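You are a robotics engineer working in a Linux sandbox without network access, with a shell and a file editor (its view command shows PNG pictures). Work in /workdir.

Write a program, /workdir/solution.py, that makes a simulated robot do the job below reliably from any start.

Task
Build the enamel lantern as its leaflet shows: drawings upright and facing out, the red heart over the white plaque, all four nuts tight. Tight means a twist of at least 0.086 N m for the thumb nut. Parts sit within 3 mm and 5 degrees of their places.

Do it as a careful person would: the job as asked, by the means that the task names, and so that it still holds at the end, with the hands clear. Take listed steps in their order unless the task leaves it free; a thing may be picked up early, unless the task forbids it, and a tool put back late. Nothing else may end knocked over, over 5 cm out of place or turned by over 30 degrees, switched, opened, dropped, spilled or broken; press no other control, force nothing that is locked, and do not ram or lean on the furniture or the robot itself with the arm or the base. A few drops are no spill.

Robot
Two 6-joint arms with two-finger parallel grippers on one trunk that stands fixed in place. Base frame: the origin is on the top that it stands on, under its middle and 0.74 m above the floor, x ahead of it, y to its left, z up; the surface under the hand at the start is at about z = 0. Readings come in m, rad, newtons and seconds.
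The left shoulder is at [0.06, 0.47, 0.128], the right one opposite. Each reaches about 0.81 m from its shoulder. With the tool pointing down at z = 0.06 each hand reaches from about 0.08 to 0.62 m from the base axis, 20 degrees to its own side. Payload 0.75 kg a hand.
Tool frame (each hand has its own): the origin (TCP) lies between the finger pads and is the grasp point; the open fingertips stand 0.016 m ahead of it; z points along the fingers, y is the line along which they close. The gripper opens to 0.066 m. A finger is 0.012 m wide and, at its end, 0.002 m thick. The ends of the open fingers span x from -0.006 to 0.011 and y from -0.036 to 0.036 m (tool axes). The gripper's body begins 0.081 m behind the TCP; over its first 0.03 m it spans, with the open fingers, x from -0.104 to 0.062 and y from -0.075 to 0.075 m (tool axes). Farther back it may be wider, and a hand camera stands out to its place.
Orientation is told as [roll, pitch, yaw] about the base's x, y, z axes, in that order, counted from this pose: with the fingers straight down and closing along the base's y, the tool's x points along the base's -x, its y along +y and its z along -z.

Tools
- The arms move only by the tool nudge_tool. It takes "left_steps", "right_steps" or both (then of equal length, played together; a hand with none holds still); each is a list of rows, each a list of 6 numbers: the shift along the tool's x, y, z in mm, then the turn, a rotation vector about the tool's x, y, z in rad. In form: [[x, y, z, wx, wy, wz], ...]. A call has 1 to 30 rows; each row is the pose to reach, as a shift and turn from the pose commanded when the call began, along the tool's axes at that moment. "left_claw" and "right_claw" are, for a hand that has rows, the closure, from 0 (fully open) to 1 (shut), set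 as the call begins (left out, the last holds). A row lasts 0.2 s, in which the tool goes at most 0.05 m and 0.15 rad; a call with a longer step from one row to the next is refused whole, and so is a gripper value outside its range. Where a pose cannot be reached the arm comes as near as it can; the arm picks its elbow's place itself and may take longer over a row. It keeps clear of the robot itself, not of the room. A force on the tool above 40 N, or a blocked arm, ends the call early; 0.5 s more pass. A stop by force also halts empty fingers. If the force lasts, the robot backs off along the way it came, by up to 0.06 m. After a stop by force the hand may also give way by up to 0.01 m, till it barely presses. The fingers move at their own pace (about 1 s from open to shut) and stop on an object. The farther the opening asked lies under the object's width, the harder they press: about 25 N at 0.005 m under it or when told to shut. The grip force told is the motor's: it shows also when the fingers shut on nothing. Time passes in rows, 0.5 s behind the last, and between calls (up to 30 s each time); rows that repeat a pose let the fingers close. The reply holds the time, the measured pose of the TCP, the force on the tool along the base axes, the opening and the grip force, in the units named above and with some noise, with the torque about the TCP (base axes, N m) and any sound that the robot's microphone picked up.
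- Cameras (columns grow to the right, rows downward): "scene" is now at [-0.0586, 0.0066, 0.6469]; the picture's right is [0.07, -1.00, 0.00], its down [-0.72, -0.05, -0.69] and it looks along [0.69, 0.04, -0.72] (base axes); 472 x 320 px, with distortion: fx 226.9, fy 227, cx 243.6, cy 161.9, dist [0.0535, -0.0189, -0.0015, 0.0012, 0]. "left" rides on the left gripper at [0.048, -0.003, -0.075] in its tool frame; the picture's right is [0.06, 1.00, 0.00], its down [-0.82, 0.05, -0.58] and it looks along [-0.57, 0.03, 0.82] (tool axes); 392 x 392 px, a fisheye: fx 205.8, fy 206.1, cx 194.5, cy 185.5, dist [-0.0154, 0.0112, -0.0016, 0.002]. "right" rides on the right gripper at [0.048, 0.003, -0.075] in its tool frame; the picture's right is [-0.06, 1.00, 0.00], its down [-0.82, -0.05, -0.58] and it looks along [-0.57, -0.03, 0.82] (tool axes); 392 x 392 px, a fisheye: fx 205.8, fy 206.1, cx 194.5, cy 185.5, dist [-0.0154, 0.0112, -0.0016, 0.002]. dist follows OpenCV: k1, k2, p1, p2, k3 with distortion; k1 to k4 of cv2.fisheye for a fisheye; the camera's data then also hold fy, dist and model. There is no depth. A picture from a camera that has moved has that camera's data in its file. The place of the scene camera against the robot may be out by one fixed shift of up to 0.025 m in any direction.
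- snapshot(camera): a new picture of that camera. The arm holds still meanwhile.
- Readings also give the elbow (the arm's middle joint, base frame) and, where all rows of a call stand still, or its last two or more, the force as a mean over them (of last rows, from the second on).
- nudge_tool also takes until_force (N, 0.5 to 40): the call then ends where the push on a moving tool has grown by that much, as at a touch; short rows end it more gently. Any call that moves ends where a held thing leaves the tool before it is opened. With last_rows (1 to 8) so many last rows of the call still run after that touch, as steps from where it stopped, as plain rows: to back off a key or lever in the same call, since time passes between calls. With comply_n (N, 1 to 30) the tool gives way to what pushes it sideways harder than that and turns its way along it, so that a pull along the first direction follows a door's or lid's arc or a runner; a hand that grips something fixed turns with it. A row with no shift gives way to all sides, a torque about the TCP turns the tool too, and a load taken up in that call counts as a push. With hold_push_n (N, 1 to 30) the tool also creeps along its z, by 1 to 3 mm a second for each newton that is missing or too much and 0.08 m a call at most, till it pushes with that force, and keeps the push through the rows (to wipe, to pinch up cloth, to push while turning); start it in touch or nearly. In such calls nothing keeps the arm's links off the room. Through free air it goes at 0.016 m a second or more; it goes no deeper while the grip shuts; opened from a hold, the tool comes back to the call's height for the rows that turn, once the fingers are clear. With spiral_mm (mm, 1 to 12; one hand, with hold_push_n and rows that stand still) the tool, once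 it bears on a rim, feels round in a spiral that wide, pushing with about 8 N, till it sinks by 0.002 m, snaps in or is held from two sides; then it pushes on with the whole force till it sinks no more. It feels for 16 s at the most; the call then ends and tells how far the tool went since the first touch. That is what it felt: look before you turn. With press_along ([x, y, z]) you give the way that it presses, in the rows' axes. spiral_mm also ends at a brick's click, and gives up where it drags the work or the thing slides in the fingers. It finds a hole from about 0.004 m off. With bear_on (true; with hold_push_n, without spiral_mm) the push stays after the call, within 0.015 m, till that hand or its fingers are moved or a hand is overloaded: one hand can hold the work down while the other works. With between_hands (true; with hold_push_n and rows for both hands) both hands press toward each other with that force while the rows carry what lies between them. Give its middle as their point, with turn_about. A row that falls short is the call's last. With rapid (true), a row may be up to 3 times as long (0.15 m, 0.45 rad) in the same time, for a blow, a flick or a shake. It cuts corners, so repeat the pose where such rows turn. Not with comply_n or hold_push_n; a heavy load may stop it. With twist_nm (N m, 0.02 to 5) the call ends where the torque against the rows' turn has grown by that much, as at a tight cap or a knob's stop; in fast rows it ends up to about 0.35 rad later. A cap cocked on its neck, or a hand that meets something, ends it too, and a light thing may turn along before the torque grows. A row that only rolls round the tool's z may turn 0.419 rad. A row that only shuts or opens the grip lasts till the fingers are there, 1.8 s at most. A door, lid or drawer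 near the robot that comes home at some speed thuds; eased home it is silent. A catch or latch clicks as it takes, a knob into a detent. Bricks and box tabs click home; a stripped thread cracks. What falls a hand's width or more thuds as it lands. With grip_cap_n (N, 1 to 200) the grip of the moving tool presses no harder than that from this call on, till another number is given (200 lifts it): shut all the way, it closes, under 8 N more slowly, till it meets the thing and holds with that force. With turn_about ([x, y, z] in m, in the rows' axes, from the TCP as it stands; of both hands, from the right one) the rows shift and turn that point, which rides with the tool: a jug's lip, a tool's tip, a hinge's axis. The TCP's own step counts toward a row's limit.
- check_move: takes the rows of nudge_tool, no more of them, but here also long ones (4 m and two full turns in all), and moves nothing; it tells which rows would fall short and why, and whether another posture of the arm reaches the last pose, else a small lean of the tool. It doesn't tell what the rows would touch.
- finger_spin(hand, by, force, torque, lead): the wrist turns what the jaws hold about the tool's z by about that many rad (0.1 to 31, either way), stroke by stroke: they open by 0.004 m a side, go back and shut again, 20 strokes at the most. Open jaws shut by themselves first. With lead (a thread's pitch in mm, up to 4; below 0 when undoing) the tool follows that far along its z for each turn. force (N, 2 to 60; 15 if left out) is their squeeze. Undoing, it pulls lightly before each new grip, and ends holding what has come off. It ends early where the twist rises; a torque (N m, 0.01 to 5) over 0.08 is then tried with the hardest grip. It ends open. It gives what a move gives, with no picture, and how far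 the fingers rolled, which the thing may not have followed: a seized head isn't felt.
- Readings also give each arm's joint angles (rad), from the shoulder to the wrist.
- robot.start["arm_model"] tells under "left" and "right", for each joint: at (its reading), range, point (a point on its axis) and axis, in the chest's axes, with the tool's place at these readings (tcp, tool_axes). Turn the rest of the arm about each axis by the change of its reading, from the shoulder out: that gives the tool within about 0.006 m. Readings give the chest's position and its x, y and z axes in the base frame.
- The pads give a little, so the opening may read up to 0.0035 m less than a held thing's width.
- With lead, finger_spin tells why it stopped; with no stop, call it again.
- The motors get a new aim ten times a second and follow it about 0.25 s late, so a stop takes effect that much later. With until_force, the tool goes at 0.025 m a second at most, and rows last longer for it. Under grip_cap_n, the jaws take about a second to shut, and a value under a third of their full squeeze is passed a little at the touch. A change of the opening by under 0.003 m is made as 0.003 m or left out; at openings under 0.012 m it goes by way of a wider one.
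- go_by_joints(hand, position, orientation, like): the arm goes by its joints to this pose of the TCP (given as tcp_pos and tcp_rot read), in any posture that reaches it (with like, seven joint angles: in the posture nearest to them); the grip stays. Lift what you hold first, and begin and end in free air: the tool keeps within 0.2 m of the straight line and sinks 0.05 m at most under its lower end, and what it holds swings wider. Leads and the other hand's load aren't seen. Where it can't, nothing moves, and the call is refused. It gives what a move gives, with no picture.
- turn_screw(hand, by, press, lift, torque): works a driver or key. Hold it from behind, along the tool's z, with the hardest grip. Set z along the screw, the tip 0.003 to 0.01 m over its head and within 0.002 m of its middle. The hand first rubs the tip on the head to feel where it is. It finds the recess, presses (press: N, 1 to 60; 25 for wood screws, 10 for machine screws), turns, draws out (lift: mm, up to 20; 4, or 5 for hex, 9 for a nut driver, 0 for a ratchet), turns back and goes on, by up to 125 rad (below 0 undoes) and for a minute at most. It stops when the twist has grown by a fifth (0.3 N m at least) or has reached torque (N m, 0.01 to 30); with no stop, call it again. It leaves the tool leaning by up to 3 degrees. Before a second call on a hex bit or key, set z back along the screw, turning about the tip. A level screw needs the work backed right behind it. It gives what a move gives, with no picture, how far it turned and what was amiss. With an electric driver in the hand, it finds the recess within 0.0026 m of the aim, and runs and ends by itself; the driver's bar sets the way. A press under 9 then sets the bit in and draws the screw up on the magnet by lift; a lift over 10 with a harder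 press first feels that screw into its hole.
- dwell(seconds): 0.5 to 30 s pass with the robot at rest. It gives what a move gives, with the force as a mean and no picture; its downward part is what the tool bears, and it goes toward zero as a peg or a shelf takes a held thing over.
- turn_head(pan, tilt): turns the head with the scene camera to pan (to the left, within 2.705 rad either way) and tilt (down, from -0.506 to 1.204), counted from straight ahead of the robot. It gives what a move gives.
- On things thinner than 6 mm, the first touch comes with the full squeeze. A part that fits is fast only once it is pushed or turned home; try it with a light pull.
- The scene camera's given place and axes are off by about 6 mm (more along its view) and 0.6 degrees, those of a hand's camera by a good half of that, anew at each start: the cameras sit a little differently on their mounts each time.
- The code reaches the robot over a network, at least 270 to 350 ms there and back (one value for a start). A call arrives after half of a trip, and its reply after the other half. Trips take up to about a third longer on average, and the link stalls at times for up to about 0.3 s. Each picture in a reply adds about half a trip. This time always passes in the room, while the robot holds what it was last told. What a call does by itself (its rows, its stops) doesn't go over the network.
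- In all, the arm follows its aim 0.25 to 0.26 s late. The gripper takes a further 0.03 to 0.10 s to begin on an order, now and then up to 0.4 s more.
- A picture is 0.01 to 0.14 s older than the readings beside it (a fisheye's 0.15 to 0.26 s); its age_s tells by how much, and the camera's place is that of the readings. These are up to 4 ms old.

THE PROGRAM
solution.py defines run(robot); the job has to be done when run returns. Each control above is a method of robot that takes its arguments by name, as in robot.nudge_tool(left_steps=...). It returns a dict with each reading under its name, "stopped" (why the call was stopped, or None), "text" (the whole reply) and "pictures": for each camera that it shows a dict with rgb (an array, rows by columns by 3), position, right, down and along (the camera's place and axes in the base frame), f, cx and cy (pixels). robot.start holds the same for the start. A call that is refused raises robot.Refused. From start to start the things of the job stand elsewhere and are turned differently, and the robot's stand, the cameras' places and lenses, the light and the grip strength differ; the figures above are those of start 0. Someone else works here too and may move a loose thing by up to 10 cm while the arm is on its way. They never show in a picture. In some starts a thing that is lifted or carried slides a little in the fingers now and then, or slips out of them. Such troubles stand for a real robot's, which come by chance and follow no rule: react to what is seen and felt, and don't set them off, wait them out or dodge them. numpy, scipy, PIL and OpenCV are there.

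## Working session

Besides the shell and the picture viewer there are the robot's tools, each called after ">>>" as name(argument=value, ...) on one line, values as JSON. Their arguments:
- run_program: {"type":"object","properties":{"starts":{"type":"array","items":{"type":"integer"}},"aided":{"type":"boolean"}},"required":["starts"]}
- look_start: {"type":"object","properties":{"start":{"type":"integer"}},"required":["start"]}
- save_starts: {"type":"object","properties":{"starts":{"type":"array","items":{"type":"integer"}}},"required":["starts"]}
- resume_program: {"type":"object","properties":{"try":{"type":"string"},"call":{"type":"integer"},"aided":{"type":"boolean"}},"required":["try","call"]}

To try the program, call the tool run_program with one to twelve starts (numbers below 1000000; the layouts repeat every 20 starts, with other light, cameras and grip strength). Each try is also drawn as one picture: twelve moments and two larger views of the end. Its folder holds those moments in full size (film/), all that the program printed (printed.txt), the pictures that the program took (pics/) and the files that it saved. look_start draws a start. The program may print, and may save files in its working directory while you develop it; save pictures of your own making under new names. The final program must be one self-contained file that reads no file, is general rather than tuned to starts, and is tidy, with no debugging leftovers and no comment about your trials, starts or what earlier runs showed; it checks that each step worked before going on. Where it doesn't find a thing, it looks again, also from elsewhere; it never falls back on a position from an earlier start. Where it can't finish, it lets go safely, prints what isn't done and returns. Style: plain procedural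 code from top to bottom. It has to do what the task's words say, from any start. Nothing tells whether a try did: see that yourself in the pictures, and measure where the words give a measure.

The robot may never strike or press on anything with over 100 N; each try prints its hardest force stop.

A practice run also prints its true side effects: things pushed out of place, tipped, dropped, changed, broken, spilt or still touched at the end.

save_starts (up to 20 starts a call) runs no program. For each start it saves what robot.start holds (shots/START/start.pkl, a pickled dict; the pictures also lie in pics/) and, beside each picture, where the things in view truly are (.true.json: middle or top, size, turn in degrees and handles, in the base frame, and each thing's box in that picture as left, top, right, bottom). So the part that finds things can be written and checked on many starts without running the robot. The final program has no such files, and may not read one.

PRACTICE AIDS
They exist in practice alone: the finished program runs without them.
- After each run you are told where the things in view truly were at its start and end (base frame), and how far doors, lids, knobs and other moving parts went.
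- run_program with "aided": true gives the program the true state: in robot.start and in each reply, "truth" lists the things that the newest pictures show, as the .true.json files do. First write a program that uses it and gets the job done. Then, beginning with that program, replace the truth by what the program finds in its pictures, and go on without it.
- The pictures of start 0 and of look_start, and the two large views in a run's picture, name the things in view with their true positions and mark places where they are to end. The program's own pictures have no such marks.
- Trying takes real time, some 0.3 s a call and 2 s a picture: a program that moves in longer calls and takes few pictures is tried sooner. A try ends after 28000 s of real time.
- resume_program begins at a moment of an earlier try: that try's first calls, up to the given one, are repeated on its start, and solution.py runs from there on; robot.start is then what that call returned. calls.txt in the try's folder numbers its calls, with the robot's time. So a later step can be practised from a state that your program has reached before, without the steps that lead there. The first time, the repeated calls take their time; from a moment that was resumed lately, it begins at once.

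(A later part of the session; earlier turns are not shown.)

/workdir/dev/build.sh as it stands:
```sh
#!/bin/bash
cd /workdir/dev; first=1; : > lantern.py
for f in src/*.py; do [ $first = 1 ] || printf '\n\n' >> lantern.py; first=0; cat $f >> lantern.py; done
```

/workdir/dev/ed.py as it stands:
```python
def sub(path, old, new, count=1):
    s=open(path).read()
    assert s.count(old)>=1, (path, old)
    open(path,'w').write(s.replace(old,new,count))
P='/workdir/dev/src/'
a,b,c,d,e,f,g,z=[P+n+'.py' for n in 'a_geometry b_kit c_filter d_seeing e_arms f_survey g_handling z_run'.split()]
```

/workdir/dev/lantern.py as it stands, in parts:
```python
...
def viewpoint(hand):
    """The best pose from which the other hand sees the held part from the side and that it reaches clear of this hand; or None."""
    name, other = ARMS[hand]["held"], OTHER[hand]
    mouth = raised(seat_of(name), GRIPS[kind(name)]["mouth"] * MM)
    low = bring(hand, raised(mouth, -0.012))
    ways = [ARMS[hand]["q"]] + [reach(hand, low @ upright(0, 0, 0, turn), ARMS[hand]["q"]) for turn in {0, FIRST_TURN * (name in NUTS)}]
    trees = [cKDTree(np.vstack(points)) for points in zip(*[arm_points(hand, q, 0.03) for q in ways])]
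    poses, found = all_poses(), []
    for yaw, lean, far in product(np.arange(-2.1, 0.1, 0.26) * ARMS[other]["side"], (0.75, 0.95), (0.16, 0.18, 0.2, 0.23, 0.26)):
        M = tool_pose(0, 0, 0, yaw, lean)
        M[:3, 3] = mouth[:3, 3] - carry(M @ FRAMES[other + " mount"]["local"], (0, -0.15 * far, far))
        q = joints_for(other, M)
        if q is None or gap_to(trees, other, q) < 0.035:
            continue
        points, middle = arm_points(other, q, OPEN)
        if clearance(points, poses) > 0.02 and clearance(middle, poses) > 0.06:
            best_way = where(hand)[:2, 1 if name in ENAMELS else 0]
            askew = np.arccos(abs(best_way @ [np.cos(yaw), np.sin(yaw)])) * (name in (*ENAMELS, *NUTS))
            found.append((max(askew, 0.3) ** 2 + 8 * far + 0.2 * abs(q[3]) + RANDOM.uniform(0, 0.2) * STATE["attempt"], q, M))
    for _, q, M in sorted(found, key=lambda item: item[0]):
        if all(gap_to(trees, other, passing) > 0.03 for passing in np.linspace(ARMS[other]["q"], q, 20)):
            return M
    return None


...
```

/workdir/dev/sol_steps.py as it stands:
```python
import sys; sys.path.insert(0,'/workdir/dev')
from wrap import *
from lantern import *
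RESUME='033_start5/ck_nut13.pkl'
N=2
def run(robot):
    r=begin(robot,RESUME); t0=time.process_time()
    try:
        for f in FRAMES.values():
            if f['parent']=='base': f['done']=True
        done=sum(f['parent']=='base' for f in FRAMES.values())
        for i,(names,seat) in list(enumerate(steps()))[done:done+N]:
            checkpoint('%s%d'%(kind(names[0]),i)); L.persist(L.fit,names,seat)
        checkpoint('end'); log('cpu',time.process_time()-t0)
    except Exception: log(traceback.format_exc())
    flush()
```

```bash
cd /workdir/dev; python - <<'E'
from ed import *
sub(g,'passing) > 0.03 for','passing) > 0.02 for')
E
bash build.sh; cat slips.py | head -20; for f in ../runs/0[23]*/log.txt; do grep -B3 -A1 "left the tool" $f | grep -E "left the tool|FAIL|glide|travel|settle|dip" | sed -E 's/ +/ /g; s/; the commanded.*one//; s/miss.*op/op/' | cut -c1-90 | tr '\n' '|' | sed "s#^#$(echo $f | cut -d/ -f3) #" | grep . ; done | cut -c1-420
```

```text
import sys,glob,pickle,os; sys.path.insert(0,'/workdir/dev')
import numpy as np
np.set_printoptions(precision=1,suppress=True,linewidth=200)
for run in sys.argv[1:]:
    run=os.path.basename(run); last={}; n=0
    for f in sorted(glob.glob(f'/workdir/runs/{run}/ov/*.pkl'),key=lambda f:int(os.path.basename(f)[:-4])):
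        d=pickle.load(open(f,'rb'))
        for h,a in d['A'].items():
            if a['held']:
                e=d['S']['mean'][d['F'][h+' grip']['slot']]*1000; k=(h,a['held'],d['F'][a['held']]['local'].tobytes()); p=last.get(k,np.zeros(6)); last[k]=e; n+=1
                if np.abs(e-p)[:3].max()>1.8 or np.abs(e-p)[3:].max()>45: print(run,d['n'],h,a['held'],p,'->',e)
    print(run,'lifts',len(last),'pics',n)
022_start9 [320 752s] travel r 24 at [ 297.7 -137.1 105.3] op 17.5|[321 755s] glide r 8 at [ 295.8 -138.8 81.6] op 17.5|[322 759s] settle r 11 at [ 297.3 -137.7 81.5] op 17.5|[324 764s] !! nudge_tool stopped in row 11 (right hand): the held thing left the tool []|[324 764s] FAIL the blue is no longer in the right hand|
023_start9 [414 972s] settle r 11 at [ 87.8 -177.3 30.9] op 41.0|[416 978s] glide r 12 at [ 87.7 -175.9 78.5] op 24.7|[418 982s] !! nudge_tool stopped in row 6 (right hand): the held thing left the tool []|[418 982s] FAIL the frame is no longer in the right hand|
026_start4 [96 221s] glide l 7 at [232.5 131.1 32.5] op 53.6|[97 224s] settle l 11 at [230.8 131.2 33.6] op 53.6|[99 230s] !! nudge_tool stopped in row 10 (left hand): the held thing left the tool []|[99 230s] FAIL the light is no longer in the left hand|
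029_start8 [254 545s] !! nudge_tool stopped in row 10 (left hand): the held thing left the tool []|
032_start1 [545 1185s] FAIL the frame would not enter its seat|[547 1189s] glide l 1 at [301.1 456.7 303.5] op 65.5|[548 1190s] glide r 1 at [255.7 -33.9 153.4] op 24.4|[549 1195s] !! nudge_tool stopped in row 17 (right hand): the held thing left the tool [('|[549 1195s] FAIL the frame is no longer in the right hand|
033_start1 [505 1147s] glide r 6 at [ 237.1 -220.5 25.9] op 41.1|[506 1151s] settle r 11 at [ 235. -221. 26.4] op 41.1|[508 1156s] !! nudge_tool stopped in row 8 (right hand): the held thing left the tool []|[508 1156s] FAIL the frame is no longer in the right hand|
033_start10 [806 1860s] travel l 21 at [199.2 120. 198.6] op 18.3|[808 1865s] !! nudge_tool stopped in row 15 (left hand): the held thing left the tool []|[808 1865s] FAIL the nut is no longer in the left hand|
033_start12 [1022 2275s] !! nudge_tool stopped in row 4 (left hand): the held thing left the tool []|[1022 2275s] stroke 9 39.4412643549944 stopped in row 4 (left hand): the held thing left t|
033_start2 [482 1117s] !! nudge_tool stopped in row 3 (right hand): the held thing left the tool []|[482 1117s] stroke 7 38.65425086191141 stopped in row 3 (right hand): the held thing left |
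033_start4 [358 824s] glide r 6 at [ 273.5 -277.4 103.1] op 24.1|[359 827s] glide r 10 at [ 273. -279.5 70.8] op 24.1|[360 831s] settle r 11 at [ 273.9 -279. 71.1] op 24.1|[362 836s] !! nudge_tool stopped in row 14 (right hand): the held thing left the tool []|[362 836s] FAIL the green is no longer in the right hand|
033_start5 [825 1999s] travel r 16 at [ 350.5 -150.2 199.7] op 65.5|[827 2004s] travel r 15 at [ 314.1 -471.9 260.8] op 65.5|[828 2006s] !! nudge_tool stopped in row 6 (left hand): the held thing left the tool []|[828 2006s] FAIL the nut is no longer in the left hand|
035_start11 [841 1972s] !! nudge_tool stopped in row 3 (left hand): the held thing left the tool [('he|[841 1972s] FAIL the nut is no longer in the left hand|
035_start17 [54 136s] glide l 8 at [355.3 75.7 24.6] op 58.9|[55 140s] settle l 11 at [353.1 77.2 26.3] op 58.9|[57 146s] !! nudge_tool stopped in row 10 (left hand): the held thing left the tool []|[57 146s] FAIL the cup is no longer in the left hand|
035_start8 [713 1546s] FAIL the frame would not enter its seat|[716 1556s] travel l 22 at [307.3 467.4 260.7] op 65.5|[717 1558s] glide r 1 at [195.5 -29.3 168.5] op 24.8|[718 1563s] !! nudge_tool stopped in row 19 (right hand): the held thing left the tool [('|[718 1563s] FAIL the frame is no longer in the right hand|
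```

```bash
cd /workdir/dev; grep CHECKPOINT ../runs/033_start4/log.txt | tail -3; sed -e "s#^RESUME=.*#RESUME='033_start4/ck_green9.pkl'#; s/^N=.*/N=2/" sol_steps.py > ../solution.py; head -6 ../solution.py
```

```text
[292 670s] CHECKPOINT blue8
[352 808s] CHECKPOINT green9
[440 1033s] CHECKPOINT end
import sys; sys.path.insert(0,'/workdir/dev')
from wrap import *
from lantern import *
RESUME='033_start4/ck_green9.pkl'
N=2
def run(robot):
```

```bash
cd /workdir; ls; ls dev dev/src; wc -l dev/src/*.py; tail -30 solution.py
```

```text
dev
log.txt
pics
runs
shots
solution.py
start0
tmp
dev:
__pycache__
arm1.py
arm2.py
arm3.py
build.sh
col1.py
core.py
dbg.py
ed.py
final.sh
fing1.py
fing2.py
fing3.py
fit2.py
fitshape.py
fric1.py
fric2.py
fric3.py
fric4.py
fric5.py
fric6.py
fric7.py
fric8.py
geo1.py
geo2.py
geo3.py
geo4.py
kin.py
lantern.py
lantern_033.py
lg.sh
lib0.py
mont.py
nut1.py
nutdips.py
ov.py
ovc.py
ovp.py
plot.py
rep4.py
seg.sh
slips.py
sol_full.py
sol_steps.py
src
src_031
src_033
src_035
stat.py
t_all.py
t_c.py
t_cup.py
t_f2.py
t_find.py
t_lant.py
t_lv.py
t_m.py
t_plan.py
t_re.py
t_sag.py
t_seq.py
t_slack.py
t_tilt.py
t_tone.py
t_tr.py
t_view.py
t_w.py
t_w2.py
t_x.py
vis0.py
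wrap.py

dev/src:
a_geometry.py
b_kit.py
c_filter.py
d_seeing.py
e_arms.py
f_survey.py
g_handling.py
z_run.py
  228 dev/src/a_geometry.py
   82 dev/src/b_kit.py
  101 dev/src/c_filter.py
  228 dev/src/d_seeing.py
  240 dev/src/e_arms.py
   66 dev/src/f_survey.py
  386 dev/src/g_handling.py
  152 dev/src/z_run.py
 1483 total
import sys; sys.path.insert(0,'/workdir/dev')
from wrap import *
from lantern import *
RESUME='033_start4/ck_green9.pkl'
N=2
def run(robot):
    r=begin(robot,RESUME); t0=time.process_time()
    try:
        for f in FRAMES.values():
            if f['parent']=='base': f['done']=True
        done=sum(f['parent']=='base' for f in FRAMES.values())
        for i,(names,seat) in list(enumerate(steps()))[done:done+N]:
            checkpoint('%s%d'%(kind(names[0]),i)); L.persist(L.fit,names,seat)
        checkpoint('end'); log('cpu',time.process_time()-t0)
    except Exception: log(traceback.format_exc())
    flush()
```

>>> resume_program(try="033_start4", call=352, aided=true)

```text
start 4: the program ran to its end; ended at 1044 s after 99 calls; force stops 0; side effects: none; picture: runs/037_start4/film.png
truly, at the start (base frame, m): lantern base middle [0.23, -0.04, 0.057], turned -90.0 degrees; candle cup middle [0.25, 0.065, 0.011], turned 107.0 degrees; tea light middle [0.233, 0.135, 0.015], turned -42.0 degrees; grooved post middle [0.34, 0.075, 0.058], turned -90.0 degrees; grooved post middle [0.34, 0.135, 0.058], turned -90.0 degrees; grooved post middle [0.34, 0.195, 0.058], turned -90.0 degrees; grooved post middle [0.34, 0.255, 0.058], turned -90.0 degrees; red heart panel middle [0.349, -0.28, 0.045], turned -90.0 degrees; yellow star panel middle [0.283, -0.18, 0.045], turned -90.0 degrees; green leaf panel middle [0.283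, -0.28, 0.045], turned -90.0 degrees; blue flower panel middle [0.349, -0.18, 0.045], turned -90.0 degrees; top frame middle [0.18, -0.225, 0.019], turned -90.0 degrees; copper dome middle [0.249, 0.323, 0.021], turned 41.0 degrees; thumb nut middle [0.165, 0.075, 0.014], turned 90.0 degrees; thumb nut middle [0.254, 0.22, 0.014], turned 138.0 degrees; thumb nut middle [0.165, 0.195, 0.014], turned 90.0 degrees
truly, at the end (base frame, m): lantern base middle [0.23, -0.038, 0.057], turned -90.0 degrees; candle cup middle [0.23, -0.039, 0.027], turned 51.0 degrees; tea light middle [0.23, -0.039, 0.032], turned -72.0 degrees; grooved post middle [0.189, 0.003, 0.057], turned -90.0 degrees; grooved post middle [0.271, 0.003, 0.057], turned -90.0 degrees; grooved post middle [0.189, -0.079, 0.057], turned -91.0 degrees; grooved post middle [0.271, -0.08, 0.057], turned -90.0 degrees; red heart panel middle [0.188, -0.038, 0.059], turned -90.0 degrees; yellow star panel middle [0.23, -0.079, 0.059], turned 0.0 degrees; green leaf panel middle [0.271, -0.038, 0.059], turned 90.0 degrees; blue flower panel middle [0.229, 0.003, 0.059], turned -180.0 degrees; top frame middle [0.23, -0.038, 0.098], turned -91.0 degrees; copper dome middle [0.249, 0.324, 0.021], turned 41.0 degrees; thumb nut middle [0.165, 0.075, 0.014], turned 90.0 degrees; thumb nut middle [0.254, 0.22, 0.014], turned 138.0 degrees; thumb nut middle [0.165, 0.195, 0.014], turned 90.0 degrees
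the green is no longer in the right hand
```

```bash
cd /workdir; grep -v "^ *$" runs/037_start4/log.txt | cut -c1-220 | head -150
```

```text
[352 0s] CHECKPOINT green9
[352 0s] plan green right [  279.3  -277.9    71.7  -332.9  -294.1 -1540.8]
[353 813s] travel r 14 at [ 263.4 -280.9  121.5] miss [-0.6 -0.3  4.1] dq [ -6.  -19.3   4.1  11.3  -3.4 -10. ] F [ 0.5 -0.4  1. ] op 65.5
[354 813s] pic right green=0.70
[356 820s] travel r 21 at [ 250.1 -277.2  116.1] miss [ 0.2  1.2 -0.6] dq [ 0.6  8.  -6.3  1.7  4.2 -2.1] F [ 0.4  0.6 -0.3] op 65.5
[357 820s] pic right green=0.47
[358 824s] glide r 6 at [ 274.1 -277.1  103.3] miss [ 0.3  0.9 -0.4] dq [ -0.   -4.7   4.6   1.2 -11.7   1.7] F [2.1 2.3 0.5] op 24.1
[359 827s] glide r 10 at [ 272.6 -279.8   70.6] miss [-1.3 -1.9 -1.2] dq [ 0.4  3.9  2.5 -0.9  6.2  4.3] F [-1.6 -2.3 -1.6] op 24.1
[360 831s] settle r 11 at [ 273.6 -277.9   70.6] miss [-0.3  0.  -1.1] dq [-0.1  2.6  1.   1.2 -2.1 -5.5] F [-0.7 -0.6 -1.7] op 24.1
[362 837s] !! nudge_tool stopped in row 14 (right hand): the held thing left the tool; the commanded pose is now the measured one []
[362 837s] FAIL the green is no longer in the right hand
[364 840s] glide l 2 at [305.3 467.1 281.9] miss [-1.7 -3.  -0. ] dq [-0.8  3.4 -3.3 16.3 13.4 -7.4] F [ 0.1 -0.2 -1.5] op 65.9
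[366 844s] glide r 2 at [ 274.7 -278.3  140.7] miss [ 0.2 -0.4  0.7] dq [-0.6 -0.3 -1.5 -1.3  3.3  3.5] F [ 0.2  0.4 -0.1] op 10.0
[368 852s] travel r 29 at [ 310.8 -469.7  260.2] miss [0.5 0.2 0.2] dq [-6.1  4.3 -4.2  8.5  3.8 -5.5] F [ 0.6  0.6 -1.8] op 10.0
[369 852s] plan green right [  270.7  -277.7    71.7  -305.1  -322.3 -1546.2]
[369 852s] pic scene lantern=0.72 frame=0.71 dome=0.67 green=0.87 nut1=0.87 nut2=0.76 nut3=0.85 nut4=0.82
[370 859s] travel r 16 at [ 255.6 -281.5  115.5] miss [ 0.1 -0.9 -1.5] dq [-3.2  6.5 -1.4  1.7  4.5 -7.1] F [ 0.3 -0.1 -1. ] op 65.9
[371 859s] pic right green=0.71
[373 866s] travel r 20 at [ 247.8 -276.   117.3] miss [0.8 2.3 0.8] dq [ 3.7  1.6 -6.  -2.1 -1.4  1.6] F [ 0.7  0.1 -0.1] op 65.9
[374 866s] pic right green=0.51
[375 869s] glide r 6 at [ 270.8 -278.   102.7] miss [-0.4  0.1 -0.9] dq [ 1.8  1.6  1.9 -0.7 -2.1  4.1] F [-0.6  0.  -0.4] op 24.4
[376 873s] glide r 10 at [ 271.3 -278.6   72. ] miss [ 0.1 -0.5  0.4] dq [-0.6 -2.4  1.7 -1.1 -0.7  2.9] F [-0.5  0.5 -1.1] op 24.4
[378 879s] glide r 12 at [ 271.1 -278.9  117.5] miss [-0.7 -0.2  0.3] dq [-0.7 -3.4  2.2  3.3 -0.8 -1.8] F [-0.7 -0.8 -1.4] op 0.4
[381 892s] travel r 36 at [271.8 -43.1 178. ] miss [ 2.1 -0.7 -5.1] dq [-1.9 10.6 -1.1 -7.5  2.   2.8] F [ 1.5  1.6 -1.2] op 0.4
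[383 902s] travel l 28 at [189.6  38.8 120.7] miss [-1.2  1.2 -0.3] dq [ 0.2 -5.2  5.3  4.3 -6.2 -0.1] F [ 0.8 -1.3 -0.2] op 65.9
[384 902s] pic left lantern=0.63 green=0.76
[385 902s] pic right lantern=0.55 green=0.62
[386 906s] glide r 4 at [268.7 -42.  169. ] miss [-0.8  0.2 -1. ] dq [ 1.4  2.   0.1  0.6  1.2 -0.1] F [1.4 3.4 0.2] op 0.4
[387 906s] pic left lantern=0.62 green=0.58
[388 906s] line_up green [ 1.1 -0.2 -9.7  1.9 -2.7 -0.5] sd [0.2 0.3 0.2 4.4 2.6 2.5]
[388 906s] pic right lantern=0.52 green=0.61
[389 912s] settle r 11 at [269.2 -45.1 159.9] miss [-0.5 -2.8  0.5] dq [-1.3 -6.4  5.4 -3.5  6.2  1.3] F [-1.3 -3.9 -0.9] op 0.4
[390 912s] pic left lantern=0.61 green=0.60
[391 912s] line_up green [ 0.6  3.3 -0.6  6.5 -0.1  1.2] sd [0.2 0.3 0.2 4.4 2.4 2.3]
[391 912s] pic right lantern=0.52 green=0.62
[392 918s] settle r 11 at [268.1 -41.9 159.3] miss [-1.7  0.2 -0.1] dq [ 2.8 -1.2  1.8  1.1  0.5  2.8] F [-0.2 -1.4 -0.1] op 0.4
[393 918s] pic left lantern=0.65 green=0.65
[394 918s] line_up green [ 1.2 -0.7  0.3 -3.6  1.6  5.4] sd [0.2 0.3 0.3 6.4 3.  2.8]
[394 918s] pic right lantern=0.48 green=0.68
[395 924s] settle r 11 at [268.7 -42.  161.4] miss [-1.   0.2  1.7] dq [ 0.4 -2.7 -1.2  4.1  3.2 -2.2] F [-1.3 -1.4 -1.2] op 0.4
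[396 924s] pic left lantern=0.64 green=0.61
[397 924s] line_up green [ 1.4  0.2 -1.6 -2.3 -2.7 -1.7] sd [0.2 0.3 0.2 4.9 2.5 2.4]
[397 924s] pic right lantern=0.54 green=0.65
[398 929s] settle r 11 at [269.4 -41.7 158.4] miss [-0.4  0.3 -1.2] dq [ 2.5  1.9  0.6 -4.  -1.5  0.8] F [-1.4 -1.3 -1.6] op 0.4
[399 929s] pic left lantern=0.65 green=0.67
[400 929s] line_up green [ 0.4  0.1  1.2  4.8  2.  -1.7] sd [0.2 0.3 0.2 4.4 2.3 2.2]
[400 929s] pic right lantern=0.54 green=0.65
[401 934s] dip r 5 at [270.  -41.1 150.1] miss [0.4 0.2 1. ] dq [-1.1 -1.1 -0.9  1.8 -0.9 -2.5] F [-0.4  0.2 -1.4] op 0.4
[401 934s] dipped -5.990555034372
[402 934s] pic left lantern=0.63 green=0.71
[403 934s] seen True -6.141102931524152 [ -0.1  -0.1  63.9 -19.4   6.9   2.1] base[-1.3 -1.7 -1.2]([0.23, -0.038, 0.057], [0.006, 0.109], -90.0, 0) green[-0.2 -2.1  0.7]([0.27, -0.038, 0.122], [0.087, 0.158], 90.0, 1)
[403 934s] pic right lantern=0.51 green=0.67
[405 944s] travel l 28 at [309.6 467.8 261.3] miss [-0.6 -2.3  1.3] dq [-6.1 -4.4 -1.4 19.5  0.8 -3.7] F [ 0.   0.2 -2.3] op 65.9
[406 947s] glide r 8 at [270.3 -42.1 126.2] miss [0.6 0.1 1.1] dq [-0.6 -0.8 -2.4 -1.6  1.5  6.3] F [ 0.3  0.9 -1. ] op 0.4
[406 947s] down [ 0.6  0.1 40.2  0.1  0.1 -5.5]
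[407 950s] glide r 8 at [270.1 -41.9 102.3] miss [0.3 0.3 1. ] dq [-0.6  0.3 -4.3 -0.   4.9 -1.6] F [ 0.2  0.7 -0.3] op 0.4
[407 950s] down [ 0.3  0.3 16.3 -0.7 -0.   2.1]
[408 952s] glide r 3 at [270.  -41.3  94.7] miss [0.3 0.9 0.7] dq [ 0.6 -0.1 -1.5  0.2 -2.6  3.1] F [1.5 2.7 0.5] op 0.4
[408 952s] down [ 0.3  1.1  8.7  3.1 -1.  -3. ]
[409 955s] glide r 9 at [270.5 -41.6  86.3] miss [0.8 0.6 2.3] dq [-2.1 -3.2 -1.8  4.6 -0.  -2. ] F [-0.4  0.7  0.8] op 0.4
[409 955s] home [ 0.7  1.   0.4  6.3  0.1 -2.2]
[411 960s] glide r 7 at [269.6 -41.2 110.1] miss [-0.9  0.5 -1.1] dq [ 0.5  2.1  1.5  6.1 -2.3 -8.5] F [-0.3 -0.1 -0.6] op 12.6
[412 960s] placed [-0.   0.1  0.  -0.  -0.1  0.1] 0.7445408920749712
[412 960s] pic right lantern=0.47 green=0.74
[413 963s] glide r 3 at [270.3 -40.9 140.4] miss [0.8 0.2 0.3] dq [ 0.6  0.5 -1.8 -5.4 -0.8  4.7] F [0.9 1.6 0.7] op 12.6
[413 963s] DONE base[-1.3 -1.7 -1.2]([0.23, -0.038, 0.057], [0.006, 0.109], -90.0, 0) green[-1.1 -1.9 -0.2]([0.271, -0.038, 0.059], [0.024, 0.093], 90.0, 0)
[413 963s] CHECKPOINT frame10
[413 963s] plan frame right [ 135.9 -224.5   26.     0.     0.  1568.8]
[414 967s] travel r 10 at [ 136.8 -223.8   73. ] miss [0.9 0.7 1.9] dq [ -1.3 -11.    4.   -1.8  -8.6  -4.7] F [0.5 1.1 0.6] op 65.9
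[415 967s] pic right frame=0.62
[416 970s] glide r 5 at [ 135.3 -226.1   47.1] miss [-0.7 -1.8 -1. ] dq [-1.4  2.7  1.1  3.6  6.5  0.1] F [-2.   0.9 -2.4] op 41.1
[417 970s] pic right frame=0.64
[418 973s] glide r 7 at [ 137.4 -224.7   25.6] miss [ 1.2 -0.3 -0.4] dq [-1.4  0.7  1.  -6.1 -2.4  7.5] F [ 0.5  1.1 -2.6] op 41.1
[420 979s] glide r 12 at [ 136.5 -224.7   71.7] miss [-0.6  0.4  0.9] dq [ 2.3 -3.  -0.5  0.6  0.7  3.4] F [-0.3 -3.4 -0.9] op 24.8
[421 979s] pic right frame=0.54
[422 985s] travel r 14 at [184.9 -38.  136.1] miss [-1.2 -0.3 -4.3] dq [ 0.6  7.2  3.4  4.1 -1.  -3.5] F [-0.1  0.  -0.7] op 24.8
[424 995s] travel l 22 at [281.7  54.7 136.6] miss [-0.6 -2.4  0.6] dq [ 5.   4.2 -8.8 -1.7  1.6 12.9] F [ 1.  -1.3  0.1] op 65.9
[425 995s] pic left lantern=0.60 frame=0.34
[426 995s] pic right frame=0.64
[427 998s] glide r 1 at [185.5 -37.4 132.3] miss [-0.8  0.7 -2. ] dq [ 1.3  3.   2.   1.9 -4.9  4.5] F [ 0.2  1.6 -0.2] op 24.8
[428 998s] pic left lantern=0.59 frame=0.36
[429 998s] line_up frame [ 0.9 -0.5 -8.4  1.9 -1.   6.2] sd [0.5 0.5 0.2 3.6 2.9 2.9]
[429 998s] pic right frame=0.72
[430 1003s] settle r 11 at [185.8 -37.9 124.6] miss [-0.6  0.3  0.8] dq [ 0.9  2.7 -6.8  1.2  8.5 -2.4] F [-0.5 -1.5 -1.8] op 24.8
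[431 1003s] pic left lantern=0.60 frame=0.27
[432 1003s] line_up frame [ 0.6 -0.3 -0.7  4.6 -2.  -1.6] sd [0.5 0.5 0.3 3.7 2.8 2.7]
[432 1003s] pic right frame=0.75
[433 1008s] settle r 11 at [186.2 -37.3 124.7] miss [-0.2  0.8  0.9] dq [ 1.4  1.4 -5.2 -0.9  3.2 -4. ] F [-0.6  0.2 -0.6] op 24.8
[434 1008s] pic left lantern=0.59 frame=0.31
[435 1008s] line_up frame [ 0.2 -1.1 -0.9 -0.8  1.3 -5. ] sd [0.4 0.5 0.2 3.5 2.6 2.6]
[435 1008s] pic right frame=0.76
[436 1014s] settle r 11 at [186.  -38.8 124.1] miss [-0.4 -0.7  0.3] dq [ 0.5 -1.5  1.3  0.   2.4  2.5] F [-0.4 -0.6 -1. ] op 24.8
[437 1014s] pic left lantern=0.61 frame=0.28
[438 1014s] line_up frame [ 0.5  0.8 -0.3  2.7 -0.6  2.5] sd [0.4 0.5 0.3 3.7 2.6 2.6]
[438 1014s] pic right frame=0.75
[439 1019s] settle r 11 at [186.4 -38.  123.4] miss [-0.1  0.2 -0.4] dq [-0.1  0.2  1.   1.  -2.2 -1.9] F [ 0.6 -0.2 -1.5] op 24.8
[440 1019s] pic left lantern=0.59 frame=0.31
[441 1019s] line_up frame [ 0.1 -0.3  0.5 -1.3 -0.5 -1.2] sd [0.4 0.5 0.2 3.5 2.5 2.6]
[441 1019s] pic right frame=0.74
[442 1023s] dip r 5 at [186.1 -37.9 115.4] miss [-0.2  0.2  1.9] dq [-0.1 -4.2  0.2  1.8 -0.7  2.4] F [-0.4 -3.2  0.7] op 24.8
[442 1023s] dipped -5.116538256802958
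[443 1023s] pic left lantern=0.62 frame=0.28
[444 1023s] seen True -5.099765066422597 [ -0.5   0.1   9.9 -15.3   6.7  -2.2] base[-1.2 -1.7 -1.2]([0.23, -0.038, 0.057], [0.006, 0.109], -90.0, 0) frame[-0.7 -0.7  1.7]([0.229, -0.039, 0.108], [0.102, 0.115], -91.0, 2)
[444 1023s] pic right frame=0.72
[446 1033s] travel l 22 at [307.6 468.2 259.3] miss [-2.3 -1.9 -1.1] dq [ -9.2  -5.6   7.5  21.3   0.7 -13.7] F [ 2.3 -0.8  1.5] op 65.9
[447 1036s] glide r 10 at [186.6 -37.2 104.8] miss [0.2 1.1 1.5] dq [-0.6  1.4 -7.4  2.   4.8 -0.5] F [0.6 3.8 4.7] op 24.8
[447 1036s] home [ 0.2  1.1 -0.6  1.5  1.5 -0.7]
[449 1041s] glide r 7 at [187.2 -34.6 129.6] miss [0.3 1.8 0.2] dq [ 0.5  2.7 -4.8  0.1 -3.   1.2] F [0.6 4.  0.8] op 36.6
[450 1041s] placed [-0.1  0.5  0.   0.3 -0.4 -4.5] 0.7468374343145461
[450 1041s] pic right lantern=0.68 frame=0.75
[451 1044s] glide r 2 at [186.7 -36.1 143.8] miss [-0.4 -1.1 -0.8] dq [-0.2  2.2 -0.7  0.8  7.   0.1] F [-0.8 -2.1 -1.5] op 36.6
[451 1044s] DONE base[-1.3 -1.6 -1.2]([0.23, -0.038, 0.057], [0.006, 0.109], -90.0, 0) frame[-1.3 -1.3 -0.2]([0.23, -0.038, 0.098], [0.094, 0.102], -91.0, 0)
[451 1044s] CHECKPOINT end
[451 1044s] cpu 26.043458238000003
```

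```bash
cd /workdir; cat dev/src/a_geometry.py dev/src/b_kit.py dev/src/c_filter.py
```

```text
"""Builds the enamel lantern as its leaflet shows.

Poses are 4 x 4 matrices in the base frame, in metres; shapes and spreads are written in mm and mrad.
One Kalman filter holds the errors of both arms, of the cameras' mounts and of every part's pose. It is fed by
laying the parts' known outlines on the edges in the pictures.
"""
from itertools import product

import cv2
import numpy as np
from scipy.linalg import block_diag
from scipy.spatial import cKDTree
from scipy.spatial.transform import Rotation

MM = 0.001
HANDS = ("left", "right")
OTHER = dict(left="right", right="left")
RANDOM = np.random.default_rng(0)
STATE = {}
FRAMES = {}
ARMS = {}
SEATS = {}


# ---------------------------------------------------------------- poses and cameras

def rot(w):
    return cv2.Rodrigues(np.asarray(w, float))[0]


def pose(p=(0, 0, 0), R=None):
    M = np.eye(4)
    M[:3, 3] = p
    if R is not None:
        M[:3, :3] = R
    return M


def upright(x, y, z, yaw=0.0):
    return pose((x, y, z), rot((0, 0, yaw)))


def heading(M):
    return np.arctan2(M[1, 0], M[0, 0])


def wrapped(angle):
    return (angle + np.pi) % (2 * np.pi) - np.pi


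def ease(t):
    t = np.clip(t, 0, 1)
    return t * t * (3 - 2 * t)


def inverse(M):
    return pose(-M[:3, :3].T @ M[:3, 3], M[:3, :3].T)


def carry(M, points):
    return np.asarray(points) @ M[:3, :3].T + M[:3, 3]


def shifted(M, twist):
    return pose(M[:3, 3] + twist[:3], rot(twist[3:]) @ M[:3, :3])


def raised(M, height):
    return pose((0, 0, height)) @ M


def difference(A, B):
    return np.r_[A[:3, 3] - B[:3, 3], Rotation.from_matrix(A[:3, :3] @ B[:3, :3].T).as_rotvec()]


def at_point(twists, p):
    """Twists about the origin (one a column), told as twists about the point p."""
    return np.vstack([twists[:3] + np.cross(twists[3:].T, p).T, twists[3:]])


def norm(v):
    return np.linalg.norm(v, axis=-1)


def unit(v):
    return v / (norm(v)[..., None] + 1e-12)


def from_axes(position, axes):
    u, _, v = np.linalg.svd(np.array(axes).T)
    return pose(position, u @ v)


def project(pic, P):
    x, y, z = P[..., 0], P[..., 1], P[..., 2]
    k = pic["dist"]
    if pic["model"] == "fisheye":
        r = np.hypot(x, y) + 1e-12
        t = np.arctan2(r, z)
        q = np.minimum(t, 1.5) ** 2
        s = t * (1 + q * (k[0] + q * (k[1] + q * (k[2] + q * k[3])))) / r
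        a, b = x * s, y * s
    else:
        x, y = x / np.maximum(z, 1e-3), y / np.maximum(z, 1e-3)
        q = np.minimum(x * x + y * y, 2.5)
        s = 1 + q * (k[0] + q * (k[1] + q * k[4]))
        a = x * s + 2 * k[2] * x * y + k[3] * (q + 2 * x * x)
        b = y * s + k[2] * (q + 2 * y * y) + 2 * k[3] * x * y
    return np.stack([pic["f"] * a + pic["cx"], pic["fy"] * b + pic["cy"]], -1)


def rays(pic, uv):
    a = (np.asarray(uv, float).reshape(-1, 2) - [pic["cx"], pic["cy"]]) / [pic["f"], pic["fy"]]
    k = pic["dist"]
    if pic["model"] != "fisheye":
        a = cv2.undistortPoints(a[:, None], np.eye(3), np.array(k))[:, 0]
        return unit(np.c_[a, np.ones(len(a))])
    t = d = norm(a)
    for _ in range(4):
        q = t * t
        t = d / (1 + q * (k[0] + q * (k[1] + q * (k[2] + q * k[3]))))
    return np.c_[unit(a) * np.sin(t)[:, None], np.cos(t)]


# ---------------------------------------------------------------- solids

def line(a, b, step):
    """Points along a line, each with the line's direction."""
    a, b = np.array(a, float), np.array(b, float)
    n = max(1, int(norm(b - a) / step + 0.37))
    return np.c_[a + np.outer((np.arange(n) + 0.5) / n, b - a), np.tile(unit(b - a), (n, 1))]


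def ring(x, y, z, r, step):
    a = np.linspace(0, 2 * np.pi, max(8, int(2 * np.pi * r / step)), endpoint=False)
    return np.c_[x + r * np.cos(a), y + r * np.sin(a), z + 0 * a, -np.sin(a), np.cos(a), 0 * a]


def block(x, y, half_x, half_y, z0, z1, colour, cuts=(), step=3.0):
    lo, hi = np.array([x - half_x, y - half_y, z0]) * MM, np.array([x + half_x, y + half_y, z1]) * MM
    corners = [np.where([i & 1, i & 2, i & 4], hi, lo) for i in range(8)]
    edges = [line(corners[i], corners[i | b], step * MM) for i in range(8) for b in (1, 2, 4) if not i & b]
    return dict(middle=(lo + hi) / 2, half=(hi - lo) / 2, round=None, colour=colour, cuts=cuts, edges=np.vstack(edges))


def drum(x, y, r, z0, z1, colour, cuts=(), step=2.0, cap=False):
    """An upright cylinder, or with cap the part of a ball that stands on the same circle and is as high."""
    rings = [ring(x * MM, y * MM, z * MM, r * MM, step * MM) for z in ([z0] if cap else [z0, z1])]
    radius = (r * r / (z1 - z0) + z1 - z0) / 2 if cap else r
    return dict(block(x, y, r, r, z0, z1, colour, cuts), step=step * MM, edges=np.vstack(rings),
                round=(np.array([x, y, z1 - radius if cap else z0]) * MM, radius * MM, np.array([1, 1, 1.0 * cap])))


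def span(solid, o, D, grow=0.0):
    """Where rays from o enter and leave a solid, and its normals there."""
    D = np.where(np.abs(D) < 1e-9, 1e-9, D)
    centre, half = (solid["middle"] - o) / D, (solid["half"] + grow) / np.abs(D)
    t0, t1 = (centre - half).max(1), (centre + half).min(1)
    n0, n1 = -np.sign(D) * (centre - half == t0[:, None]), np.sign(D) * (centre + half == t1[:, None])
    if solid["round"]:
        centre, r, w = solid["round"]
        q = o - centre
        a, b = (D * D) @ w + 1e-12, D @ (q * w)
        disc = b * b - a * (q * q @ w - r * r)
        root = np.sqrt(np.maximum(disc, 0))
        s0, s1 = np.where(disc > 0, (-b - root) / a, 9.0), np.where(disc > 0, (-b + root) / a, -9.0)
        n0 = np.where((s0 > t0)[:, None], unit((q + s0[:, None] * D) * w), n0)
        n1 = np.where((s1 < t1)[:, None], unit((q + s1[:, None] * D) * w), n1)
        t0, t1 = np.maximum(t0, s0), np.minimum(t1, s1)
    return t0, t1, n0, n1


def distance(solid, points):
    """About how far the points lie outside a solid."""
    d = np.abs(points - solid["middle"]) - solid["half"]
    if solid["round"]:
        centre, r, w = solid["round"]
        d[:, 0], d[:, 1] = -1, np.sqrt((points - centre) ** 2 @ w) - r
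    return norm(np.maximum(d, 0)) + np.minimum(d.max(1), 0)


def cast(poses, eye, D):
    """Depth, name of the part and expected colour along rays from the eye."""
    depth = np.where(D[:, 2] < -0.01, -eye[2] / np.minimum(D[:, 2], -0.01), 5.0)
    owner = np.full(len(D), "table", object)
    colour = np.tile(TABLE[1], (len(D), 1))
    for name, M in poses.items():
        o, local = carry(inverse(M), eye), D @ M[:3, :3]
        for solid in FRAMES[name]["solids"]:
            middle = solid["middle"] - o
            i = np.flatnonzero(middle @ middle - (local @ middle) ** 2 < solid["half"] @ solid["half"])
            if not len(i):
                continue
            t, end, normal, _ = span(solid, o, local[i])
            keep = (t < end) & (t > 0) & (t < depth[i])
            i, t, end, normal = i[keep], t[keep], end[keep], normal[keep]
            paint = np.tile(solid["colour"], (len(i), 1, 1))
            for cut in solid["cuts"] if len(i) else ():
                a, b, _, wall = span(cut, o, local[i], 2e-5)
                inside = (a <= t) & (t < b)
                t = np.where(inside, b, t)
                normal[inside], paint[inside] = -wall[inside], cut["colour"]
            keep = (t < end) & (t < depth[i])
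            i, up = i[keep], np.clip(normal[keep] @ M[2, :3], 0, 1)[:, None]
            depth[i], owner[i], colour[i] = t[keep], name, paint[keep, 0] * (1 - up) + paint[keep, 1] * up
    return depth, owner, colour


def outline(solids, o):
    """Points and directions of the edges of solids as seen from o."""
    edges = []
    for solid in solids:
        edges += [solid["edges"]] + [cut["edges"] for cut in solid["cuts"]]
        if not solid["round"]:
            continue
        centre, r, w = solid["round"]
        v = (o - centre) * w
        d = max(norm(v), 1.01 * r)
        if w[2]:
            limb = ring(0, 0, r * r / d, r * np.sqrt(1 - (r / d) ** 2), solid["step"])
            R = rot(unit(np.cross([0, 0, 1], v)) * np.arccos(v[2] / d))
            limb = np.c_[limb[:, :3] @ R.T + centre, limb[:, 3:] @ R.T]
            edges.append(limb[limb[:, 2] > solid["middle"][2] - solid["half"][2]])
        else:
            for a in np.arctan2(v[1], v[0]) + np.array([1, -1]) * np.arccos(r / d):
                foot = centre + r * np.array([np.cos(a), np.sin(a), 0])
                edges.append(line(foot, foot + solid["half"] * [0, 0, 2], solid["step"]))
    return np.vstack(edges)
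# ---------------------------------------------------------------- the kit and the hand

# Colours of an upright face and of a top face.
TABLE = np.array([[125.0, 90, 55], [185, 155, 115]])
WALNUT = np.array([[65.0, 42, 31], [105, 76, 68]])
SHADE = np.array([[25.0, 14, 8], [45, 28, 20]])
WAX = np.array([[165.0, 142, 112], [240, 238, 235]])
BRASS = np.array([[140.0, 100, 20]] * 2)
COPPER = np.array([[135.0, 65, 35]] * 2)
ENAMELS = dict(red=[125.0, 38, 22], yellow=[140.0, 110, 25], blue=[70.0, 85, 120], green=[60.0, 100, 45])

POSTS = ["post %d" % i for i in range(1, 5)]
NUTS = ["nut %d" % i for i in range(1, 5)]
PARTS = ["base", "frame", "dome", "light", "cup", "red", "blue", "green", "yellow", *POSTS, *NUTS]
ROUND = ("cup", "light", "nut", "dome")

PITCH = 41
CORNERS = [(PITCH, -PITCH), (-PITCH, -PITCH), (PITCH, PITCH), (-PITCH, PITCH)]
PLATE_TOP, POCKET_FLOOR, RECESS_FLOOR, ROD_TOP = 20, 14, 16.5, 104
POST_TOP = POCKET_FLOOR + 75
FRAME_TOP = POST_TOP + 8


def panel(name, hidden):
    """A panel above the height that is hidden. On the red one the copper strip hardly shows."""
    bands = [(hidden, 69, ENAMELS[name])] if name == "red" else [(hidden, 54, ENAMELS[name]), (54, 69, COPPER[0])]
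    return ([block(0, 0, 0.7, 34.6, z0, z1, np.array([colour] * 2), step=2) for z0, z1, colour in bands]
            + [block(0, y, 0.7, 0.02, hidden, 69, COPPER, step=99) for y in (-34.62, 34.62)])


SHAPES = dict(
    base=[block(0, 0, 58, 58, 6, PLATE_TOP, WALNUT,
                [block(x, y, 9.9, 9.9, POCKET_FLOOR, PLATE_TOP, 0.9 * WALNUT) for x, y in CORNERS]
                + [drum(0, 0, 23, RECESS_FLOOR, PLATE_TOP, 0.9 * WALNUT, step=3)])]
    + [block(-58, 0, 0.5, 17, 8.5, 17.5, WAX)] + [drum(x, y, 2, POCKET_FLOOR, ROD_TOP, BRASS, step=4) for x, y in CORNERS],
    cup=[drum(0, 0, 21.5, 0, 10, BRASS)],
    light=[drum(0, 0, 19, 0, 18, WAX)],
    post=[block(0, 0, 9, 9, 0, 75, WALNUT, [drum(0, 0, 2.65, 0, 75, 0.5 * SHADE)]
                + [block(7.4 * x, 7.4 * y, 1.3 + 0.3 * abs(x), 1.3 + 0.3 * abs(y), 0, 75, SHADE, step=6)
                   for x, y in ((1, 0), (-1, 0), (0, 1), (0, -1))], step=2)],
    frame=[block(0, 0, 55, 55, 2, 8, WALNUT, [drum(0, 0, 29.75, 2, 8, 0.8 * WALNUT, step=3)]
                 + [drum(x, y, 3, 2, 8, SHADE) for x, y in CORNERS])],
    nut=[drum(0, 0, 10, 0.7, 12.8, BRASS, step=1.5), drum(0, 0, 10, 12.8, 16.5, BRASS, step=1.5, cap=True)],
    dome=[drum(0, 0, 33, 6, 8, COPPER), drum(0, 0, 33, 8, 20.5, COPPER, cap=True), drum(0, 0, 3, 20, 26, BRASS),
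          drum(0, 0, 8, 26, 36, BRASS, step=1.5)],
    stand=[block(0, 0, 30, 115, -14, 0, TABLE)],
    rack=[block(0, 0, 48, 95, -4, 13, TABLE)],
    cradle=[block(0, 0, 50, 50, -9, 0, TABLE)],
    trunk=[drum(0, 0, 50, 0, 50, SHADE), drum(0, 0, 35, 50, 300, SHADE)],
    **{name: panel(name, 0) for name in ENAMELS})
RACKED = {name: panel(name, 20) for name in ENAMELS}

# For finding a part: its usual height over the table; the height and radius of the patch that it makes in a picture;
# how that patch differs from its surroundings in brightness, redness and yellowness.
LOOKS = dict(base=(5.5, 20, 55, (-0.35, 0.07, -0.05)), frame=(15, 8, 55, (-0.27, 0.1, -0.03)),
             post=(20, 38, 13, (-0.5, 0.07, 0.06)), cup=(6, 5, 21, (-0.34, 0.08, 0.4)),
             light=(6, 15, 19, (0.57, -0.14, -0.19)), nut=(5, 9, 11, (-0.11, 0.01, 0.2)),
             dome=(4, 12, 31, (-0.43, 0.25, 0.16)), red=(10, 44, 13, (-0.59, 0.37, 0.05)),
             blue=(10, 37, 10, (-0.33, -0.24, -0.29)), green=(10, 37, 10, (-0.13, -0.31, 0.04)),
             yellow=(10, 37, 10, (-0.01, -0.07, 0.24)))

# Edges of one finger that show against the room, and points that enclose it (tool axes, y from the pad outward).
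FINGER_EDGES = [((0.7, 0, 15.9), (7.1, 0, 15.65)), ((-22.2, 5.75, -42.3), (-2.6, 0.35, 12.5)),
                ((9.2, 3.4, 11.9), (17.9, 22.7, -31.8))]
FINGER_PIECES = [[(-1.4, 0, 16), (9.3, 0, 16), (9, 2, 16), (-1.4, 2, 16), (-28, 7, -53), (-22, 8, -78), (20, 5.5, -40),
                  (21, 27, -42), (-28, 28, -53)],
                 [(20, 5.5, -39), (27.5, 5.5, -44), (27.5, 6.5, -53), (21, 8, -78), (20, 29, -39), (28, 29, -44),
                  (28, 29, -53), (21, 34, -78), (-22, 8, -78)]]

# How a part is held: where the pads go on it, its width, the squeeze, the tool's leans (the best first) and the part's
# symmetry; then how far above its seat it begins to engage, how far it must sink to be in, and its play there.
GRIPS = dict(
    base=dict(at=(0, 40.5, 21), width=35, squeeze=200),
    cup=dict(at=(0, 0, 10.5), width=43, squeeze=9, leans=(0, 0.15, 0.3, -0.15), turns=24, mouth=3.5, sinks=0.5, play=1.0),
    light=dict(at=(0, 0, 15), width=38, squeeze=7, leans=(0, 0.15, 0.3, -0.15), turns=24, mouth=9, sinks=2.3, play=0.9),
    post=dict(at=(0, 0, 58), width=18, squeeze=200, leans=(0.45, 0.6, 0.3, 0), turns=4, mouth=ROD_TOP - POCKET_FLOOR, sinks=2.3, play=0.9),
    frame=dict(at=(0, 42.5, 0), width=25, squeeze=200, leans=(0, 0.2, 0.35), turns=4, mouth=ROD_TOP - POST_TOP, sinks=2.3, play=0.8),
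    nut=dict(at=(-1.5, 0, 8.5), width=20, squeeze=200, leans=(0,), turns=24, mouth=ROD_TOP - FRAME_TOP, sinks=0.6, play=0.9),
    dome=dict(at=(0, 0, 31), width=16, squeeze=200, leans=(0, 0.2, 0.4), turns=24, mouth=6, sinks=2.3, play=1.0),
    **{name: dict(at=(0, 0, 51), width=2, squeeze=200, leans=(0.4, 0.2, 0, -0.2, -0.4), turns=1, mouth=70, sinks=2.3, play=0.9)
       for name in ENAMELS})
PADS = np.array([1.5, 0, 11]) * MM
# ---------------------------------------------------------------- the filter

def reserve(spread):
    n = len(STATE["mean"])
    STATE["mean"] = np.r_[STATE["mean"], np.zeros(len(spread))]
    STATE["cov"] = block_diag(STATE["cov"], np.diag((np.array(spread) * MM) ** 2))
    return slice(n, n + len(spread))


def fade(name, kept, spread):
    """Keeps a share of what is known of a frame's error and adds fresh doubt along its own axes."""
    slot = FRAMES[name]["slot"]
    STATE["mean"][slot] *= kept
    STATE["cov"][slot] *= kept
    STATE["cov"][:, slot] *= kept
    STATE["cov"][slot, slot] += np.diag((np.array(spread) * MM) ** 2)


def attach(name, parent, local, spread):
    if name not in FRAMES:
        FRAMES[name] = dict(slot=reserve(np.zeros(6)), solids=SHAPES.get(kind(name), []))
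    FRAMES[name].update(parent=parent, local=local)
    fade(name, 0, spread)


def kind(name):
    return name.split()[0]


def forward(hand, q):
    """The tool's pose at these joint angles and the joints' twists."""
    arm = ARMS[hand]
    R, t, axes, points = np.eye(3), np.zeros(3), [], []
    for axis, point, angle in zip(arm["axes"], arm["points"], q - arm["at"]):
        axes.append(R @ axis)
        points.append(R @ point + t)
        R = R @ rot(axis * angle)
        t = points[-1] - R @ point
    return pose(t, R) @ arm["tool"], np.vstack([np.cross(points, axes).T, np.transpose(axes)])


def true_forward(hand, q):
    """Like forward, with the arm's errors (joint offsets, sag, place and tilt of its foot); also their twists."""
    errors = STATE["mean"][ARMS[hand]["slot"]]
    M, J = forward(hand, q)
    bend = np.c_[np.eye(6), np.diag(at_point(J, M[:3, 3])[2])[:, 1:3]]
    M, J = forward(hand, q + bend @ errors[:8])
    return pose(errors[8:11], rot([*errors[11:], 0])) @ M, np.c_[J @ bend, np.eye(6)[:, :5]]


def solve(model, hand, goal, q):
    """Joint angles near q that bring the tool to the goal, or None."""
    for _ in range(25):
        M, J = model(hand, q)
        J, miss = at_point(J[:, :6], M[:3, 3]), difference(goal, M)
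        if np.abs(miss).max() < 2e-5:
            return q
        step = np.linalg.solve(J.T @ J + 1e-6 * np.eye(6), J.T @ miss)
        q = q + step / max(1, np.abs(step).max() / 0.4)
    return None


def locate(name):
    """A frame's pose, and its twist by each of the filter's unknowns."""
    frame = FRAMES[name]
    M, J = locate(frame["parent"]) if frame["parent"] else (np.eye(4), np.zeros((6, len(STATE["mean"]))))
    if name in ARMS:
        M, J[:, ARMS[name]["slot"]] = true_forward(name, ARMS[name]["q"])
    error = STATE["mean"][frame["slot"]]
    M = M @ frame["local"] @ pose(error[:3], rot(error[3:]))
    J[:, frame["slot"]] = at_point(np.kron(np.eye(2), M[:3, :3]), -M[:3, 3])
    return M, J


def where(name):
    return locate(name)[0]


def all_poses():
    return {name: where(name) for name in FRAMES if FRAMES[name]["solids"]}


def relative(name, other):
    """How the filter's unknowns move one frame against another, as twists about the first one's origin."""
    M, twists = locate(name)
    return at_point(twists - locate(other)[1] if other else twists, M[:3, 3])


def observe(H, miss, spread):
    shared = STATE["cov"] @ H.T
    gain = shared @ np.linalg.inv(H @ shared + np.diag((np.array(spread) * MM) ** 2))
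    STATE["mean"] += gain @ miss
    STATE["cov"] -= gain @ shared.T


def remember():
    return STATE["mean"].copy(), STATE["cov"].copy()


def recall(memory):
    STATE["mean"], STATE["cov"] = memory[0].copy(), memory[1].copy()
```

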